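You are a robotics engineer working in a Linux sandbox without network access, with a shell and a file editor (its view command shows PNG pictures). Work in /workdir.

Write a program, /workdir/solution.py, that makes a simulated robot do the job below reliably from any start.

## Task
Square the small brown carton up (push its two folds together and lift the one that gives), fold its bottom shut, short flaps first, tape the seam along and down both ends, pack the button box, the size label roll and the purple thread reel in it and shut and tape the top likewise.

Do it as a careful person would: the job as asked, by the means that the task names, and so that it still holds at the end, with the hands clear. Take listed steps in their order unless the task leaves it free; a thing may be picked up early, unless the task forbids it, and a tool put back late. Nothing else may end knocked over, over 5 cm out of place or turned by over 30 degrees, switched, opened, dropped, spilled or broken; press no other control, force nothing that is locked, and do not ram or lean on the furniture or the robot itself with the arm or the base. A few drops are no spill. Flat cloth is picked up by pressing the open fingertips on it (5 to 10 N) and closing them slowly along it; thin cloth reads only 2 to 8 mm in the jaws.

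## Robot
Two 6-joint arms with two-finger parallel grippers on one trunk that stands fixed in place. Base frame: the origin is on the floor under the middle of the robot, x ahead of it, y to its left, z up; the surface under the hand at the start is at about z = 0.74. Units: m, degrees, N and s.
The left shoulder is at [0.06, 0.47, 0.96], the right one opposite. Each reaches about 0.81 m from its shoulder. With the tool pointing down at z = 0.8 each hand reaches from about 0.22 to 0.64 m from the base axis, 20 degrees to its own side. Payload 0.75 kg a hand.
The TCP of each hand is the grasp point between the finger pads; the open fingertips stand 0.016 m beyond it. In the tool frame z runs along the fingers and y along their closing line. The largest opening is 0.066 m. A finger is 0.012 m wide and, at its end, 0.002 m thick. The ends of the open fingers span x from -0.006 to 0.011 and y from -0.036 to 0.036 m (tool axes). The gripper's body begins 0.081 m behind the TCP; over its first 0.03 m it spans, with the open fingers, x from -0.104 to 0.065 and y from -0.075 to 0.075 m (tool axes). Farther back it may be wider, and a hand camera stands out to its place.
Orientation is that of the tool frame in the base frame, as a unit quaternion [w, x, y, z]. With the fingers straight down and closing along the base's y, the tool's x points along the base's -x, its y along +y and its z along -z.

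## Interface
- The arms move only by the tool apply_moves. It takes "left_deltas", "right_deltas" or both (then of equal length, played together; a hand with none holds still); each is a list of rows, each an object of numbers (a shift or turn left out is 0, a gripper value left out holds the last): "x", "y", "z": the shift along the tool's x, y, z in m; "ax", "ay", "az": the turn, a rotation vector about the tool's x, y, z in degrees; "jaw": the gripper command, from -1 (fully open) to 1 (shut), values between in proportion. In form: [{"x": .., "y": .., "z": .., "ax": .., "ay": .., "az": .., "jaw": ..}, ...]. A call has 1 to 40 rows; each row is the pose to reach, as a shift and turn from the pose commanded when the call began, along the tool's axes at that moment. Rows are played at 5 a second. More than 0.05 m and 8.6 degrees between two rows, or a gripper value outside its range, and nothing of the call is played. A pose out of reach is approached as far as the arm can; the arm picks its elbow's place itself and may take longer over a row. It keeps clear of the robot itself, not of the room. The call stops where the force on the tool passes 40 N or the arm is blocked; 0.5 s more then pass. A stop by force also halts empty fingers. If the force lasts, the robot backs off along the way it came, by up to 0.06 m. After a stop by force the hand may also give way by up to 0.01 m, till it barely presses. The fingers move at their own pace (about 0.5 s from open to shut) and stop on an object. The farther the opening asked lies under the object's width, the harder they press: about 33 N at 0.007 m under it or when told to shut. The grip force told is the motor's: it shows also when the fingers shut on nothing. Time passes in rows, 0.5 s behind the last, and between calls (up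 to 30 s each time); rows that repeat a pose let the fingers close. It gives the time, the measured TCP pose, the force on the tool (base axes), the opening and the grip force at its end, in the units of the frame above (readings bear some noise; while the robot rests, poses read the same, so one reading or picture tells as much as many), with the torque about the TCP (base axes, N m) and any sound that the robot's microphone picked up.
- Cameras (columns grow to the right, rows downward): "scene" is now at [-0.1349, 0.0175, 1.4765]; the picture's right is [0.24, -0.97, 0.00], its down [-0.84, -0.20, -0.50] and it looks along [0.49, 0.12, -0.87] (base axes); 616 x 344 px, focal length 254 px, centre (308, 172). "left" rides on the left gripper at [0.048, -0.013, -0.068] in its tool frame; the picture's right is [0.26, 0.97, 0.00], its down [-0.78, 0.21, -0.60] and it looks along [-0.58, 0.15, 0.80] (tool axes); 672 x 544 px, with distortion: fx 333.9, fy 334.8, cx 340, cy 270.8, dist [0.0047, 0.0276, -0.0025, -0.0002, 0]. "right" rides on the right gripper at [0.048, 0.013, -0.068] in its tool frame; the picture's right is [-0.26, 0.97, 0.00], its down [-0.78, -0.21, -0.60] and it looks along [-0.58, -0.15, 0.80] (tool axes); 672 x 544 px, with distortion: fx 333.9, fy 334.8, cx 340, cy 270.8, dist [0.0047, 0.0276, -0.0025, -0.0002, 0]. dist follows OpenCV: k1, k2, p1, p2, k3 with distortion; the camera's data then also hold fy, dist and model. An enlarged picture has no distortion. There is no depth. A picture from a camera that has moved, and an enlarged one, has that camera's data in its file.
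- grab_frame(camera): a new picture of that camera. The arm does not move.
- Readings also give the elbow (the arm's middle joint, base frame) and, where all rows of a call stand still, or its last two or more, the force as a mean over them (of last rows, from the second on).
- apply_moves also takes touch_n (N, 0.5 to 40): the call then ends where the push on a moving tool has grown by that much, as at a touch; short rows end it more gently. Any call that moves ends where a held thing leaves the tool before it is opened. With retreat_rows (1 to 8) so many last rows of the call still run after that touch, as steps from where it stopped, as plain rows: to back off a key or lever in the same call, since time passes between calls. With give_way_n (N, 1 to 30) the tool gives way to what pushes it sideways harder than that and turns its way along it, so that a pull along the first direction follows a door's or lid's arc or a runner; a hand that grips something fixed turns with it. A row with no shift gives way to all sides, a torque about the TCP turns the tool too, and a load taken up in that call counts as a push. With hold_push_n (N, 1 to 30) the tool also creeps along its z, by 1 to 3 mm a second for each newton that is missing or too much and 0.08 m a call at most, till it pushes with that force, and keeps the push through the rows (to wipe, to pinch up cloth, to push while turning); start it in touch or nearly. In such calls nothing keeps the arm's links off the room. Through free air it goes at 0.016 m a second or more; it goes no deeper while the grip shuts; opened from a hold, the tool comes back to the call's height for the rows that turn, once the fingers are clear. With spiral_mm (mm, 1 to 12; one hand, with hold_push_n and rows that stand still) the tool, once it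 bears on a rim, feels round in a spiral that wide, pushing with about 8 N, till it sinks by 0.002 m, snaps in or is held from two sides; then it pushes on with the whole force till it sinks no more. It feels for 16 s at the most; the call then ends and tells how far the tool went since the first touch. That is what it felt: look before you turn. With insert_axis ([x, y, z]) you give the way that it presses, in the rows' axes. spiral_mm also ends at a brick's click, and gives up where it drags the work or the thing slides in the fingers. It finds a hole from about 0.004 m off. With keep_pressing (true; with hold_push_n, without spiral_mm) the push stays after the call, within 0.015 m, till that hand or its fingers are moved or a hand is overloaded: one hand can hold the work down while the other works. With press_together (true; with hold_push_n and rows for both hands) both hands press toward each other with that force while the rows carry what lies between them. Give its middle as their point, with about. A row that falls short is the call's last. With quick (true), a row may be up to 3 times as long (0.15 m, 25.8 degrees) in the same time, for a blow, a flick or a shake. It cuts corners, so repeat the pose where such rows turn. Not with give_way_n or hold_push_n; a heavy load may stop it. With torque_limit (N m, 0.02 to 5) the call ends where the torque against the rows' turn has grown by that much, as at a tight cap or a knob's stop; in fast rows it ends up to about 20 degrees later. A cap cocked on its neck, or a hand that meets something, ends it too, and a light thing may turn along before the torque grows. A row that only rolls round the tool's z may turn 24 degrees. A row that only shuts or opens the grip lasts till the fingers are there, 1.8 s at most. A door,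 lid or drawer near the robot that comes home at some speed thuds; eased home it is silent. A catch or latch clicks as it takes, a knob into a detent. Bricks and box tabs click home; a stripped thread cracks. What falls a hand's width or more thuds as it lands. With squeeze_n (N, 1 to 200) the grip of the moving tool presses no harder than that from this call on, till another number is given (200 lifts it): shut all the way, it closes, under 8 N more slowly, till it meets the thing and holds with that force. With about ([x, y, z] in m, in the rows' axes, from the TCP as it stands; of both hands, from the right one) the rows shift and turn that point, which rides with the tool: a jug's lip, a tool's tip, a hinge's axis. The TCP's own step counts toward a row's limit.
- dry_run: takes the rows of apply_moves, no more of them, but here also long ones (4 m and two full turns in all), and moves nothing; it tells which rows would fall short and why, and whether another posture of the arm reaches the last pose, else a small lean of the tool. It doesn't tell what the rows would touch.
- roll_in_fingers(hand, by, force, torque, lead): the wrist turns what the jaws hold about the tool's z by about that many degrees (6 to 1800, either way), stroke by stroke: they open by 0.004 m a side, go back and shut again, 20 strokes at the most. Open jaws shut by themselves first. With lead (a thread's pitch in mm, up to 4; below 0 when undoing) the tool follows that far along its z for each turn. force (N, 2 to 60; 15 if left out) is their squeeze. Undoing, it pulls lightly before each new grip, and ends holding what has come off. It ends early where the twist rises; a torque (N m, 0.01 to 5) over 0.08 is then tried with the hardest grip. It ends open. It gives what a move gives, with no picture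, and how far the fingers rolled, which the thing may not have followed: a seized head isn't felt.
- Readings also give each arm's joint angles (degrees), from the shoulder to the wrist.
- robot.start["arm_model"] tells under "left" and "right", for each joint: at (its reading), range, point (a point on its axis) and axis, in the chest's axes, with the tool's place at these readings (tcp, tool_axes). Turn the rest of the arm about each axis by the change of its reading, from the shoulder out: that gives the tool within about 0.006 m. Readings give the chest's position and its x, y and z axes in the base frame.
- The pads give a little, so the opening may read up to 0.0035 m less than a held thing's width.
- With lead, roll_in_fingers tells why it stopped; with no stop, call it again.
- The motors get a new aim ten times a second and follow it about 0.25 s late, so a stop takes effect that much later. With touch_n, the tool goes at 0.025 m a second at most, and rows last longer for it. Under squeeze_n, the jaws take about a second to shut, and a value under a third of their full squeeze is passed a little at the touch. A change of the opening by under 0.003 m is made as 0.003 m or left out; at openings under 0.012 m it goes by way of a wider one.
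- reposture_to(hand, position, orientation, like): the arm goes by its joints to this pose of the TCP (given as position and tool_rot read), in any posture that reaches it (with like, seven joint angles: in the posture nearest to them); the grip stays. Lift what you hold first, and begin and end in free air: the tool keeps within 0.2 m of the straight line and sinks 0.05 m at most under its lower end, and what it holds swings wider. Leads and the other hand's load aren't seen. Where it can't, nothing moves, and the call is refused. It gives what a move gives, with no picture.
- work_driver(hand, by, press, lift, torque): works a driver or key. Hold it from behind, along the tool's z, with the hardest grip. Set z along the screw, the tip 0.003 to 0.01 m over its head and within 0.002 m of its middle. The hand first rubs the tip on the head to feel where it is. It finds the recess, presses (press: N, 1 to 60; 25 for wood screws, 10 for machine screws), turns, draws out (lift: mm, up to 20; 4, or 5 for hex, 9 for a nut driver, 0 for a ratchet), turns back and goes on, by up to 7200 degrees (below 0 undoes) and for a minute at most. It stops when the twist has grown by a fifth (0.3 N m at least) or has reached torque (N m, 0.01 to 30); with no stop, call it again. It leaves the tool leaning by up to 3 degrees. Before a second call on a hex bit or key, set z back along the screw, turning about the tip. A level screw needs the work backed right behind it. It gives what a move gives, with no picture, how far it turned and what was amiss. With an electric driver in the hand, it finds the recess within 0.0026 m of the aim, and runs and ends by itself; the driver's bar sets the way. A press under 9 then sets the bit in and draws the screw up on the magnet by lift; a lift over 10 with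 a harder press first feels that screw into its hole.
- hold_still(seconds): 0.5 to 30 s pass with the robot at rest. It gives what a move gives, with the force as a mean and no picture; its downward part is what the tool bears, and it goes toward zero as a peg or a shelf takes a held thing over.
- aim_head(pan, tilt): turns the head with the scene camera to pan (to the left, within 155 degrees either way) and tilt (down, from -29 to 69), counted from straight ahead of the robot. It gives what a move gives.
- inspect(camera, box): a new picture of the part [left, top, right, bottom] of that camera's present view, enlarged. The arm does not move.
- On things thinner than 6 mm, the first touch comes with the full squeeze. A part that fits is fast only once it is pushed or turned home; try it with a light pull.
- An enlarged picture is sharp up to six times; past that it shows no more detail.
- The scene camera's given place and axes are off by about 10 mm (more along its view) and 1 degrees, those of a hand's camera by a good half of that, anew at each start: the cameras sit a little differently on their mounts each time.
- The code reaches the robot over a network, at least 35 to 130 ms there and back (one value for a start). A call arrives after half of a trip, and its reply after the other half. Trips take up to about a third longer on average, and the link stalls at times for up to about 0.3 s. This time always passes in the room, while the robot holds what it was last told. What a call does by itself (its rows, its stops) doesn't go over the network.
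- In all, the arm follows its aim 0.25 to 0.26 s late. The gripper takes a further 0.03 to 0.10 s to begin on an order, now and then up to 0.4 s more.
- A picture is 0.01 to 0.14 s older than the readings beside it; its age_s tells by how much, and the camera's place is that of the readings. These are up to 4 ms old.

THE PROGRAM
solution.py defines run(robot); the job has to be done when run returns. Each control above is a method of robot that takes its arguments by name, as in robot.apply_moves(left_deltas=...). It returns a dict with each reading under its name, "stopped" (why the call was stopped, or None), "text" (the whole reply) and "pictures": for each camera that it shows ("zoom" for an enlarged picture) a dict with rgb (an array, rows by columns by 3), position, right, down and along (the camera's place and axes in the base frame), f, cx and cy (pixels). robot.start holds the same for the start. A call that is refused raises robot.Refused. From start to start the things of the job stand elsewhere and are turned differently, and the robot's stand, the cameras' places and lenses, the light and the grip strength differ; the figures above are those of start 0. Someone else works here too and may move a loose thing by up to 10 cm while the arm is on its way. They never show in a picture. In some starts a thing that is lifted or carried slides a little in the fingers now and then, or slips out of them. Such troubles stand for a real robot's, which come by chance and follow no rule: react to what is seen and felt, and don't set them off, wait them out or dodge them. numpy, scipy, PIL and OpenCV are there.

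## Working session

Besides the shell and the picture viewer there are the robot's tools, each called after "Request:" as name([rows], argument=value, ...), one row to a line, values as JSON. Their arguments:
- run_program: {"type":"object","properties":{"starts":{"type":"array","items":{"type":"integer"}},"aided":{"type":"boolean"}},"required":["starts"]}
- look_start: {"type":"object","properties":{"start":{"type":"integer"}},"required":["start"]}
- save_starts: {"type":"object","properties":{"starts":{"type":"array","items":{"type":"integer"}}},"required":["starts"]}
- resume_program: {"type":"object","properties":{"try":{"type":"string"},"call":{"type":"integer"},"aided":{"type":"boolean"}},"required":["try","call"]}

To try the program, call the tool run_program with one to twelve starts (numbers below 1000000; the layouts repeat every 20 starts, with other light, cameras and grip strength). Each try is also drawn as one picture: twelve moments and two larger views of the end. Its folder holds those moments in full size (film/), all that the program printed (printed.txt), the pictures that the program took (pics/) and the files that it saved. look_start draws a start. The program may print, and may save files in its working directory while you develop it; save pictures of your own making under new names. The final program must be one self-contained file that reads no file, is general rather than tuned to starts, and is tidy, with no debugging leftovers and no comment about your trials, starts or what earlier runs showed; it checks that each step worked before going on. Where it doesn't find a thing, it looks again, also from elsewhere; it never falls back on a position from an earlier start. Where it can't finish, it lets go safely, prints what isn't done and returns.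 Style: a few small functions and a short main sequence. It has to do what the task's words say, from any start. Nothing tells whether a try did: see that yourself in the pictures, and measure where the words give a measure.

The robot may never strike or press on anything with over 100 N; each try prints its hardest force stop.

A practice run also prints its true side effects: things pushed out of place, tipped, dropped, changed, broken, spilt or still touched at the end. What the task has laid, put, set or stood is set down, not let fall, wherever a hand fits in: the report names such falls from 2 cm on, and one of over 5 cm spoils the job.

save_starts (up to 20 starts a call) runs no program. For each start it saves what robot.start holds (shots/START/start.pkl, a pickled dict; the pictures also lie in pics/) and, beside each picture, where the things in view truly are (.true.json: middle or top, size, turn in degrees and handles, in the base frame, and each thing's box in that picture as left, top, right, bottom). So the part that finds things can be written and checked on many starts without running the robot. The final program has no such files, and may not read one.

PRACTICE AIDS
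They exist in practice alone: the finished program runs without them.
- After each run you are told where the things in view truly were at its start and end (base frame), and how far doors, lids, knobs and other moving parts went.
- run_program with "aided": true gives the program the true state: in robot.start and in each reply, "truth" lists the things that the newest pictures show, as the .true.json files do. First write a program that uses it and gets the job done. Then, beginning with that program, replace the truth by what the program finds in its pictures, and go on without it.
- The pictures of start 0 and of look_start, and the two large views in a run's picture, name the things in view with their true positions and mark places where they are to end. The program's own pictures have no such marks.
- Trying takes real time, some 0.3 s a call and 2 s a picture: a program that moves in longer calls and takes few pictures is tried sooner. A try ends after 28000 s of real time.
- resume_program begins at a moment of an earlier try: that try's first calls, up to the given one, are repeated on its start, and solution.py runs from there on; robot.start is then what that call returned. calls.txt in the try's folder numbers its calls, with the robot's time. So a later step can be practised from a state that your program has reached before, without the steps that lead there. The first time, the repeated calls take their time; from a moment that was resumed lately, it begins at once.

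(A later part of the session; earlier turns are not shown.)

```bash
cd /workdir && ls && cat src/a_arm.py
```

```text
dev
fake.py
heard.py
lg.sh
mk.sh
mont.py
ortho.py
pics
runs
shots
solution.py
src
start0
zs.sh
"""Squares up a flat carton, tapes its bottom, packs three things in it and tapes it shut.

All poses are those of the fingertips, in the base frame: (position, tool axes, jaw opening).
The scene camera and the arms' joint offsets are calibrated against each other at the start.
"""
from dataclasses import dataclass, replace
from itertools import product

import cv2
import numpy as np
from scipy.optimize import least_squares
from scipy.spatial.transform import Rotation

X, Y, Z = np.eye(3)
TABLE = 0.74
DECK_EDGE, DECK_TOP = 0.176, 0.845
OPEN, SHUT = 0.066, 0.0
TCP_TO_TIP = 0.016


class Failed(Exception):
    """A step that could not be done."""


# ---------------------------------------------------------------- geometry

def sin(degrees):
    return np.sin(np.radians(degrees))


def cos(degrees):
    return np.cos(np.radians(degrees))


def norm(vector):
    return float(np.linalg.norm(vector))


def unit(vector):
    return np.asarray(vector, float) / norm(vector)


def heading(yaw):
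    return np.array([cos(yaw), sin(yaw), 0.0])


def yaw_of(vector):
    return float(np.degrees(np.arctan2(vector[1], vector[0])))


def wrap(angle, period=360):
    return (angle + period / 2) % period - period / 2


def at_height(point, z):
    return np.array([point[0], point[1], z], float)


def rot(axis, degrees):
    return Rotation.from_rotvec(unit(axis) * np.radians(degrees)).as_matrix()


def turn_between(first, second):
    """The rotation vector, in degrees and in the axes of the first, that leads to the second."""
    return np.degrees(Rotation.from_matrix(first.T @ second).as_rotvec())


def frame(fingers, closing):
    """Tool axes with the fingers along a direction and the closing line as near to another as can be."""
    z = unit(fingers)
    y = unit(closing - z * (z @ closing))
    return np.column_stack([np.cross(y, z), y, z])


def aim(yaw, pitch):
    """Tool axes with the fingers toward yaw, pitched down, the closing line level and the big camera on top."""
    return frame(cos(pitch) * heading(yaw) - sin(pitch) * Z, heading(yaw + 90))


def cuboid(xs, ys, zs):
    return np.array(list(product(xs, ys, zs)), float)


def cylinder(radius, heights, x=0.0, y=0.0):
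    return np.array([[x + radius * cos(a), y + radius * sin(a), z] for z in heights for a in range(0, 360, 15)])


HAND_HULL = np.vstack([cuboid((-0.006, 0.006), (-0.002, 0.002), (0,)),
                       cuboid((-0.028, 0.028), (-0.075, 0.075), (-0.097, -0.116)),
                       cuboid((0.065,), (-0.028, 0.028), (-0.084, -0.116)),
                       cuboid((-0.11,), (-0.035, 0.035), (-0.116, -0.156))])


# ---------------------------------------------------------------- arms

class Arm:
    """One arm: its kinematics, the pose that it is meant to have and the pose that it was last sent."""
    UPPER, FORE, HAND, KINK, REACH = 0.30594, 0.3, 0.21575, 11.25, 0.602
    LIMITS = np.array([[-175, 175], [-104, 70], [2, 178], [-175, 175], [8, 126], [-175, 175]], float)
    FRICTION = np.array([0.18, 0.62, 0.4, 0.2, 0.15, 0.22])
    DROOP = np.array([0, 0.5, 0, 0, 0, 0])
    ELBOW_FLEX = 3.5

    def __init__(self, rig, name):
        self.rig, self.name = rig, name
        self.side = 1 if name == 'left' else -1
        self.shoulder = np.array([0.06, 0.47 * self.side, 0.96])
        self.offsets = np.zeros(6)
        self.hull = HAND_HULL
        self.jaw = OPEN
        self.adopt()

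    def links(self, q):
        """The level direction of the arm's plane, and the forearm's axes."""
        out = heading(-self.side * q[0])
        fore, across = sin(q[1] + q[2]) * out + cos(q[1] + q[2]) * Z, np.cross(Z, out)
        return out, np.column_stack([np.cross(across, fore), across, fore])

    def forward(self, q):
        out, fore = self.links(q)
        wrist = [-self.side * q[3], q[4], -self.side * q[5]]
        axes = fore @ Rotation.from_euler('ZYZ', wrist, degrees=True).as_matrix()
        elbow = self.shoulder + self.UPPER * (sin(q[1] + self.KINK) * out + cos(q[1] + self.KINK) * Z)
        return elbow + self.FORE * fore[:, 2] + self.HAND * axes[:, 2], axes

    def inverse(self, p, R, near=None):
        """Joint angles for a pose, or for the nearest one in reach; without near, the wrist is not flipped."""
        d = p - self.HAND * R[:, 2] - self.shoulder
        span = min(norm(d), self.REACH)
        slope = np.degrees(np.arctan2(np.hypot(d[0], d[1]), d[2]))
        upper, fore = (np.degrees(np.arccos((a * a + span * span - b * b) / (2 * a * span)))
                       for a, b in ((self.UPPER, self.FORE), (self.FORE, self.UPPER)))
        arm = [-self.side * yaw_of(d), slope - upper - self.KINK, upper + fore + self.KINK]
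        M = self.links(arm)[1].T @ R
        q = np.array([*arm, -self.side * yaw_of(M[:, 2]), np.degrees(np.arccos(np.clip(M[2, 2], -1, 1))),
                      -self.side * yaw_of(M[2] * [-1, 1, 0])])
        if near is None:
            return q
        flipped = q * [1, 1, 1, 1, -1, 1] + [0, 0, 0, 180, 0, 180]
        return near + min((wrap(k - near) for k in (q, flipped)), key=norm)

    def error(self, q):
        """By how much the true joint angles exceed their readings."""
        out, fore = self.links(q)
        lever = out @ (self.FORE * fore[:, 2] + self.HAND * self.forward(q)[1][:, 2])
        return self.offsets + [0, 0, self.ELBOW_FLEX * (lever - 0.36), 0, 0, 0]

    def margin(self, poses):
        """How easily a path is followed: the least room, in degrees or mm, to a joint limit or to full stretch."""
        q = np.degrees(np.unwrap(np.radians([self.inverse(p, R) for p, R, *_ in poses]), axis=0))
        stretch = max(norm(p - self.HAND * R[:, 2] - self.shoulder) for p, R, *_ in poses)
        return min((q - self.LIMITS[:, 0]).min(), (self.LIMITS[:, 1] - q).min(), 1000 * (self.REACH - stretch))

    def lowest(self, p, R):
        return p[2] + (self.hull @ R[2]).min()

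    def reading(self, name):
        return self.rig.last[f'{self.name}_{name}']

    def read_joints(self):
        w, x, y, z = self.reading('tool_rot')
        R = Rotation.from_quat([x, y, z, w]).as_matrix()
        coarse = np.delete(self.reading('joint angles'), 2)
        return self.inverse(np.array(self.reading('position')) + TCP_TO_TIP * R[:, 2], R, coarse)

    def where(self, point=(0, 0, 0)):
        """Where a point that rides with the tool truly is."""
        q = self.read_joints()
        p, R = self.forward(q + self.error(q))
        return p + R @ point

    def raw(self, q):
        """The TCP pose that the motors read at these motor angles."""
        p, R = self.forward(q)
        return p - TCP_TO_TIP * R[:, 2], R

    def adopt(self):
        """Takes the measured pose as the one meant, as the robot does after a stop."""
        q = self.read_joints()
        self.q, self.sent = q + self.error(q), self.raw(q)
        self.p, self.R = self.forward(self.q)
        self.bias, self.sliding, self.in_step = np.zeros(3), np.zeros(6), False

    def command(self, p, R, jaw):
        """Makes a pose the one meant and gives what to send for it, allowing for offsets, droop and friction."""
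        q = self.inverse(p + self.bias, R, self.q)
        self.sliding = np.clip(self.sliding + (q - self.q) / 0.08, -1, 1)
        self.p, self.R, self.jaw, self.q = p, R, jaw, q
        motor = q - self.error(q) - self.DROOP + self.FRICTION * self.sliding
        motor[2] = max(motor[2], 18.0)
        return self.raw(motor)

    def row(self, start, pose, jaw):
        values = (*(start[1].T @ (pose[0] - start[0])), *turn_between(start[1], pose[1]), 1 - 2 * jaw / OPEN)
        return dict(zip(('x', 'y', 'z', 'ax', 'ay', 'az', 'jaw'), map(float, values)))

    def move(self, p=None, R=None, jaw=None, **options):
        return self.rig.move({self: [(p, R, jaw)]}, **options)

    def shift(self, by, **options):
        return self.move(self.p + by, **options)

    def follow(self, path, **options):
        return self.rig.move({self: path}, **options)

    def grip(self, jaw, slowly=False):
        """Sets the opening; slowly, in steps from the present width."""
        width = self.reading('width')
        steps = max(1, int(abs(jaw - width) / 0.005)) if slowly else 1
        return self.follow([(None, None, float(w)) for w in np.linspace(min(width, OPEN), jaw, steps + 1)[1:].clip(0, OPEN)])


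def fill_in(arm, path):
    """The way points of a path, behind the arm's present pose, with what is left out kept from before."""
    poses = [(arm.p, arm.R, arm.jaw)]
    for point in path:
        point = tuple(point) + (None,) * (3 - len(point))
        poses.append(tuple(old if new is None else new for new, old in zip(point, poses[-1])))
    return poses


def subdivide(paths, step, turn):
    """Cuts the arms' paths alike into rows that shift and turn no more than step and turn."""
    full = {arm: fill_in(arm, path) for arm, path in paths.items()}
    rows = {arm: [] for arm in paths}
    for k in range(len(next(iter(paths.values())))):
        legs = {arm: (poses[k + 1][0] - poses[k][0], turn_between(poses[k][1], poses[k + 1][1])) for arm, poses in full.items()}
        count = int(max(max(norm(d) / step, norm(r) / turn) for d, r in legs.values()) + 0.999) or 1
        for arm, (d, r) in legs.items():
            (p, R, _), jaw = full[arm][k], full[arm][k + 1][2]
            rows[arm] += [(p + d * t, R @ Rotation.from_rotvec(np.radians(r) * t).as_matrix(), jaw)
                          for t in np.arange(1, count + 1) / count]
    return rows


class Rig:
    """The robot: both arms, the scene camera and what was heard."""
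    PARK = {'left': np.array([0.27, 0.36, 1.06]), 'right': np.array([0.27, -0.54, 1.06])}

    def __init__(self, robot):
        self.robot, self.last, self.heard = robot, robot.start, ''
        self.left, self.right = Arm(self, 'left'), Arm(self, 'right')
        self.camera_error, self.colour_gain, self.scene = np.zeros(6), np.ones(3), None

    def call(self, name, **arguments):
        reply = getattr(self.robot, name)(**arguments)
        if 'left_position' in reply:
            self.last = reply
        self.heard += str(reply.get('heard') or '')
        return reply

    def wait(self, seconds):
        self.call('hold_still', seconds=seconds)

    def move(self, paths, step=0.03, turn=5.5, **options):
        """Plays {arm: [pose, ...]} for one arm or both together; tells whether it ran to its end."""
        rows = subdivide(paths, step, turn)
        for first in range(0, len(next(iter(rows.values()))), 28):
            deltas = {}
            for arm, poses in rows.items():
                start = arm.sent
                deltas[f'{arm.name}_deltas'] = []
                for p, R, jaw in poses[first:first + 28]:
                    arm.sent = arm.command(p, R, jaw)
                    deltas[f'{arm.name}_deltas'].append(arm.row(start, arm.sent, jaw))
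            reply = self.call('apply_moves', **deltas, **options)
            if reply['stopped'] or 'out of reach' in reply['text']:
                for arm in rows:
                    arm.adopt()
                return False
        return True

    def settle(self, *arms, point=(0, 0, 0), within=0.0015):
        """Corrects the aim of hands in free air till they stand where they are meant to."""
        for _ in range(4):
            misses = {arm: arm.p + arm.R @ point - arm.where(point) for arm in arms}
            misses = {arm: miss for arm, miss in misses.items() if norm(miss) > within}
            if not misses:
                return
            for arm, miss in misses.items():
                arm.bias = arm.bias + 0.8 * miss * min(1, 0.015 / norm(miss))
            self.move({arm: [()] for arm in misses})

    def travel(self, goals):
        """Goes by the joints to {arm: pose} through free air, no lower than the lower end."""
        ends = {arm: arm.inverse(*goal[:2]) for arm, goal in goals.items()}
        count = 1 + int(max(np.abs(q - arm.q).max() for arm, q in ends.items()) / 4)
        paths = {}
        for arm, q in ends.items():
            poses = [arm.forward(k) for k in np.linspace(arm.q, q, count + 1)]
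            floor = min(arm.lowest(*poses[0]), arm.lowest(*poses[-1]))
            paths[arm] = [(p + max(0, floor - arm.lowest(p, R)) * Z, R, *goals[arm][2:]) for p, R in poses[1:]]
            arm.bias = np.zeros(3)
        if not self.move(paths):
            raise Failed('an arm was held up on its way')

    def park(self, *arms, clear=0.99):
        """Lifts the hands to a clear height and takes them out of the camera's view."""
        self.move({arm: [(arm.p + max(0, min(0.14, clear - arm.lowest(arm.p, arm.R))) * Z,)] for arm in arms})
        self.travel({arm: (self.PARK[arm.name], aim(-40 * arm.side, 75)) for arm in arms})
        for arm in arms:
            if not arm.in_step:
                x, y, z, w = map(float, Rotation.from_matrix(arm.sent[1]).as_quat())
                self.call('reposture_to', hand=arm.name, position=arm.sent[0].tolist(), orientation=[w, x, y, z],
                          like=np.insert(arm.q, 2, 0).tolist())
                arm.in_step = True

    def look(self, point, half_width):
        """An enlarged picture of the scene round a point."""
        whole = View(self.scene, self.camera_error, self.colour_gain)
        half = whole.f * half_width / norm(point - whole.origin) * np.array([1, 0.56])
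        middle = np.clip(whole.project(point), half, whole.val.shape[::-1] - half)
        box = [int(k) for k in (*(middle - half), *(middle + half))]
        return View(self.call('inspect', camera='scene', box=box)['pictures']['zoom'], self.camera_error, self.colour_gain)
```

```bash
cd /workdir && cat src/b_see.py src/c_cal.py
```

```text
# ---------------------------------------------------------------- seeing

CARD_COLOUR = np.array([180.0, 143.0, 98.0])


class View:
    """A picture with its camera put right and its colours balanced on the carton's brown."""

    def __init__(self, picture, camera_error, colour_gain):
        self.picture = picture
        self.f, self.middle = picture['f'], np.array([picture['cx'], picture['cy']]) - 0.5
        self.place(camera_error)
        self.rgb = cv2.GaussianBlur(np.asarray(picture['rgb'], np.float32), (0, 0), 1.0) * np.float32(colour_gain)
        self.hue, self.sat, self.val = cv2.split(cv2.cvtColor(self.rgb / 255, cv2.COLOR_RGB2HSV))
        self.tape = self.colour(15, 36, 0.62) & (self.val > 0.25)
        self.card = self.colour(18, 42, 0.33) & (self.val > 0.12)
        self.red = self.colour(-20, 13, 0.5)
        self.white = (self.sat < 0.3) & (self.val > 0.55) & (self.rgb[..., 0] > 0.97 * self.rgb[..., 2])
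        self.robot = ~self.card & ((self.val < 0.28) | (self.val < 0.42) & (self.sat < 0.12))

    def place(self, camera_error):
        self.origin = np.array(self.picture['position']) + camera_error[:3]
        self.axes = Rotation.from_rotvec(camera_error[3:]).apply([self.picture[k] for k in ('right', 'down', 'along')])

    def colour(self, low_hue, high_hue, least_saturation):
        return ((self.hue - low_hue) % 360 < high_hue - low_hue) & (self.sat > least_saturation)

    def project(self, points):
        local = (points - self.origin) @ self.axes.T
        return self.middle + self.f * local[..., :2] / local[..., 2:]

    def ground(self, pixels, z):
        """The points at a height that these pixels show."""
        rays = (np.asarray(pixels) - self.middle) / self.f @ self.axes[:2] + self.axes[2]
        return self.origin + rays * (z - self.origin[2]) / rays[..., 2:]

    def outline(self, solids):
        """The mask of the pixels that some convex solids, given by their corners, cover."""
        mask = np.zeros(self.val.shape, np.uint8)
        for corners in solids:
            cv2.fillConvexPoly(mask, cv2.convexHull((16 * self.project(corners)).astype(np.int32)), 1, cv2.LINE_8, 4)
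        return mask

    def votes(self, mask):
        """1 for a pixel of the mask, 0 where the robot may hide it, else -1."""
        return np.where(mask, 1, np.where(self.robot, 0, -1)).astype(np.float32)

    def support(self, solids, votes):
        mask = self.outline(solids)
        return cv2.mean(votes, mask)[0] * cv2.countNonZero(mask)

    def share(self, solids, mask):
        """The part of the solids' outline that the mask fills, of all that the robot does not hide."""
        shown = (self.outline(solids) > 0) & (mask | ~self.robot)
        return float((mask & shown).sum() / max(1, shown.sum()))

    def blobs(self, mask, least_area, z):
        """The patches of a mask that are no smaller than an area in m2, as points at a height, the largest first."""
        count, labels, stats, _ = cv2.connectedComponentsWithStats(cv2.medianBlur(mask.astype(np.uint8), 3))
        areas = stats[:, cv2.CC_STAT_AREA] * ((self.origin[2] - z) / self.axes[2, 2] / self.f) ** 2
        return [self.ground(np.argwhere(labels == k)[:, ::-1], z) for k in np.argsort(-areas) if k and areas[k] > least_area]


def climb(score, start, steps, rounds=5):
    """The parameters of the nearest peak of a score, by a pattern search with shrinking steps."""
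    x, steps = np.array(start, float), np.array(steps, float)
    best = score(x)
    for _ in range(rounds):
        for _ in range(25):
            before = x
            for change in (*np.diag(steps), *np.diag(-steps), None):
                trial = 2 * x - before if change is None else x + change
                value = score(trial)
                if value > best:
                    x, best = trial, value
            if x is before:
                break
        steps /= 2
    return x


def placed(solids, x, y, yaw=0.0):
    turn = rot(Z, yaw).T
    return [corners @ turn + [x, y, TABLE] for corners in solids]


def long_axis(points):
    """The yaw of the longer side of the least rectangle round some points."""
    _, (a, b), angle = cv2.minAreaRect(np.float32(points[:, :2] * 1000))
    return angle if a > b else angle + 90

# the carton, hinge to hinge
LENGTH, WIDTH, HEIGHT, FLAP, BOARD = 0.19, 0.129, 0.096, 0.066, 0.0035
EDGE = HEIGHT / 2 + FLAP
RIM_ON_FLAPS, RIM_ON_BOTTOM = TABLE + FLAP + HEIGHT, TABLE + BOARD + HEIGHT


def lying_carton(opening=2.0, tilt=0.0):
    """The carton's boards as it lies: x from its left fold, opened by an angle and tilted about that fold."""
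    front, side = (size * np.array([cos(a), 0, sin(a)]) for size, a in ((LENGTH, tilt), (WIDTH, tilt + opening)))
    solids = []
    for start, along, upper in ((0 * X, front, -1), (front, side, -1), (0 * X, side, 1), (side, front, 1)):
        axes = np.array([unit(along), Y, upper * np.cross(unit(along), Y)])
        reach = EDGE if along is front else EDGE - 0.004
        for inset, half in ((0, HEIGHT / 2), (0.003, reach)):
            solids.append(start + BOARD * Z + cuboid((inset, norm(along) - inset), (-half, half), (0, BOARD)) @ axes)
    return solids


@dataclass
class Flat:
    """The lying carton: the middle of its left fold, the yaw toward its right fold, and how far it is opened and tilted."""
    fold: np.ndarray
    yaw: float
    opening: float = 2.0
    tilt: float = 0.0

    @property
    def axes(self):
        return heading(self.yaw), heading(self.yaw + 90)

    def point(self, along, across=0.0, up=0.0):
        return self.fold + rot(Z, self.yaw) @ [along, across, up]

    def solids(self):
        return placed(lying_carton(self.opening, self.tilt), *self.fold[:2], self.yaw)


def fit_flat(view, guess, lifted=False):
    def model(k):
        return Flat(at_height(k, TABLE), *k[2:])

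    votes = view.votes(view.card & ~view.tape)
    start, steps = [*guess.fold[:2], guess.yaw, guess.opening, guess.tilt], [0.008, 0.008, 2, 4, 2]
    size = 5 if lifted else 3
    return model(climb(lambda k: view.support(model(k).solids(), votes), start[:size], steps[:size]))


def find_flat(view):
    """The flat carton in a picture, or None."""
    for points in view.blobs(view.card & ~view.tape, 0.02, TABLE + 0.008):
        yaw = wrap(long_axis(points) + 90, 180) - 90
        flat = fit_flat(view, Flat(points.mean(0) - (LENGTH + WIDTH) / 2 * heading(yaw), yaw))
        if view.share(flat.solids(), view.card) > 0.9:
            return flat
    return None


@dataclass
class Box:
    """The standing carton: its middle on the table, the yaw of its seam, the angle between its walls,
    the height of its rim, and how far its upper flaps are folded in (the right or near one first)."""
    middle: np.ndarray
    yaw: float
    angle: float = 90.0
    rim: float = RIM_ON_FLAPS
    long_flaps: tuple = (0.0, 0.0)
    short_flaps: tuple = (0.0, 0.0)

    @property
    def axes(self):
        return heading(self.yaw), heading(self.yaw + 90)

    def point(self, along, across=0.0, above_rim=0.0):
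        return at_height(self.middle, self.rim) + rot(Z, self.yaw) @ [along, across, above_rim]

    def corner(self, along, across):
        """The outer top corner on the side that two signs give."""
        return self.point(along * LENGTH / 2, across * BOARD) + across * WIDTH / 2 * heading(self.yaw + self.angle) \
            + along * BOARD / 2 * heading(self.yaw + self.angle - 90)

    def solids(self):
        corners = [self.corner(*signs) for signs in product((-1, 1), repeat=2)]
        solids = [np.array(corners + [at_height(c, TABLE) for c in corners])]
        for side, long, short in zip((-1, 1), self.long_flaps, self.short_flaps):
            for ends, inward, fold, drop in (([self.corner(k, side) for k in (-1, 1)], self.yaw + 90, long, 0),
                                             ([self.corner(side, k) for k in (-1, 1)], self.yaw + self.angle - 90, short, 0.004)):
                hinge = np.array(ends) + 0.004 * unit(ends[1] - ends[0]) * [[1], [-1]] - drop * Z
                solids.append(np.vstack([hinge, hinge + FLAP * (cos(fold) * Z - sin(fold) * side * heading(inward))]))
        return solids


def fit_box(view, guess, free_flaps=False):
    def model(k):
        flaps = {'long_flaps': tuple(k[4:])} if free_flaps else {}
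        return replace(guess, middle=at_height(k, TABLE), yaw=k[2], angle=k[3], **flaps)

    votes = view.votes(view.card) - view.white
    start, steps = [*guess.middle[:2], guess.yaw, guess.angle, *guess.long_flaps], [0.012, 0.012, 5, 5, 10, 10]
    size = 6 if free_flaps else 4
    for scale in (1, 0.5):
        start = climb(lambda k: view.support(model(k).solids(), votes), start[:size], np.multiply(steps[:size], scale))
    return model(start)


FINGERS = np.vstack([cuboid((-0.006, 0.006), (-0.002, 0.002), (0,)), cuboid((-0.02, 0.02), (-0.018, 0.018), (-0.04,))])


def find_fingertip(view, p, R, within):
    """The pixel of the shut fingertips that are expected at a pose, or None."""
    scale = view.f / ((p - view.origin) @ view.axes[2])
    size, pad = int(0.022 * scale), int(within * scale)
    expected = view.project(p)
    x, y = np.round(expected).astype(int)
    if not (size <= x < view.val.shape[1] - size and size <= y < view.val.shape[0] - size):
        return None
    wedge = view.outline([p + FINGERS @ R.T])[y - size:y + size + 1, x - size:x + size + 1] > 0
    disc = np.hypot(*np.mgrid[-size:size + 1, -size:size + 1]) <= size
    template = np.float32((disc & wedge) / (disc & wedge).sum() - (disc & ~wedge) / (disc & ~wedge).sum())
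    dark = np.pad(np.float32(np.clip((0.42 - view.val) / 0.16, 0, 1) * (view.sat < 0.45)), pad)
    match = cv2.matchTemplate(dark[y - size:y + size + 2 * pad + 1, x - size:x + size + 2 * pad + 1], template, cv2.TM_CCORR)
    _, best, _, place = cv2.minMaxLoc(match)
    return expected + place - pad if best > 0.65 else None


# ---------------------------------------------------------------- calibration

# fingertip position, yaw and pitch of the left hand, then of the right one
CALIBRATION_POSES = [((0.35, 0.08, 0.89), -90, 12, (0.33, -0.31, 0.89), 90, 12),
                     ((0.39, -0.03, 0.89), -90, 25, (0.37, -0.32, 0.88), 62, 25),
                     ((0.33, -0.05, 0.84), -90, 45, (0.43, -0.18, 0.84), 90, 40),
                     ((0.40, 0.00, 0.84), -120, 55, (0.30, -0.15, 0.83), 120, 55),
                     ((0.42, 0.07, 0.85), -120, 60, (0.39, -0.14, 0.83), 145, 55),
                     ((0.27, 0.07, 0.90), -120, 55, (0.37, -0.31, 0.90), 150, 70),
                     ((0.27, 0.06, 0.94), -150, 12, (0.26, -0.24, 0.97), 150, 55)]
CAMERA_SPREAD = [0.013, 0.01, 0.013, 0.018, 0.018, 0.018]
JOINT_SPREAD = [1.5, 0.8, 1.0, 4.0, 1.5]


def survey(rig):
    """Parks the arms, balances the colours and finds the flat carton, turning the head if need be."""
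    rig.park(rig.left, rig.right)
    for pan in (-15, -30, 5):
        rig.call('aim_head', pan=pan, tilt=52)
        rig.scene = rig.call('grab_frame', camera='scene')['pictures']['scene']
        view = rig.look(at_height([-0.1, 0] + 0.56 * heading(pan)[:2], TABLE), 0.5)
        for points in view.blobs(view.colour(20, 44, 0.28) & (view.val > 0.3), 0.03, TABLE)[:3]:
            columns, rows = np.round(view.project(points)).astype(int).T
            rig.colour_gain = CARD_COLOUR / np.median(view.rgb[rows, columns], axis=0)
            flat = find_flat(View(view.picture, rig.camera_error, rig.colour_gain))
            if flat:
                return flat
        rig.colour_gain = np.ones(3)
    raise Failed('the carton was not found')


def fold_pixels(view, flat):
    """The pixels of the flat carton's two folds; their true distance tells how far off the camera is."""
    solids, votes = lying_carton(), view.votes(view.card & ~view.tape)
    x, y, yaw, stretch, _ = climb(lambda k: view.support(placed([s * [k[3], k[4], 1] for s in solids], *k[:3]), votes),
                                  [*flat.fold[:2], flat.yaw, 1, 1], [0.004, 0.004, 1, 0.012, 0.012])
    return view.project(np.array([x, y, TABLE + 0.007]) + np.outer([0, stretch * (LENGTH + WIDTH)], heading(yaw)))


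def fit_calibration(rig, shots, within, ruler):
    """Fits the camera's error and the joint offsets to the fingertips that lie near where they are expected."""
    def apply(k):
        rig.camera_error, rig.left.offsets[:5], rig.right.offsets[:5] = k[:6], k[6:11], k[11:]
        for view in [ruler[0]] + [shot[0] for shot in shots]:
            view.place(rig.camera_error)

    def misses(k):
        apply(k * spread)
        tips = [(view.project(arm.forward(q + arm.error(q))[0]) - pixel) / view.f / 0.0015 for view, arm, q, pixel in seen]
        length = norm(np.diff(ruler[0].ground(ruler[1], TABLE + 0.007), axis=0))
        return np.concatenate([*tips, [(length - LENGTH - WIDTH) / 0.0015]])

    def softened(k):
        miss = misses(k)
        return np.concatenate([np.sign(miss) * np.sqrt(4 * np.log1p(miss ** 2 / 4)), k])

    spread = np.array(CAMERA_SPREAD + 2 * JOINT_SPREAD)
    seen = [(view, arm, q, find_fingertip(view, *arm.forward(q + arm.error(q)), within)) for view, arm, q in shots]
    seen = [shot for shot in seen if shot[3] is not None]
    rough = least_squares(lambda k: np.concatenate([misses(k) / 3, k]), np.zeros(16), loss='soft_l1').x
    miss = misses(least_squares(softened, rough).x)[:-1].reshape(-1, 2)
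    return [arm for (_, arm, _, _), m in zip(seen, miss) if norm(m) < 3]


def calibrate(rig, flat):
    """Shows the fingertips to the camera in several postures, so that hands and pictures agree."""
    view = rig.look(flat.point(0.16), 0.28)
    ruler, shots = (view, fold_pixels(view, fit_flat(view, flat))), []
    for nudge in (0 * Y, 0.03 * X - 0.04 * Y):
        for poses in CALIBRATION_POSES:
            goals = {arm: (nudge + p, aim(yaw, pitch), SHUT) for arm, (p, yaw, pitch) in ((rig.left, poses[:3]), (rig.right, poses[3:]))}
            rig.travel(goals)
            view = rig.look((rig.left.p + rig.right.p) / 2, norm(rig.left.p - rig.right.p) / 2 + 0.12)
            shots += [(view, arm, arm.read_joints()) for arm in goals]
        rig.park(rig.left, rig.right, clear=0)
        fit_calibration(rig, shots, 0.06, ruler)
        agreed = fit_calibration(rig, shots, 0.012, ruler)
        if min(agreed.count(rig.left), agreed.count(rig.right)) >= 5:
            return
    raise Failed('the camera does not show the fingertips')
```

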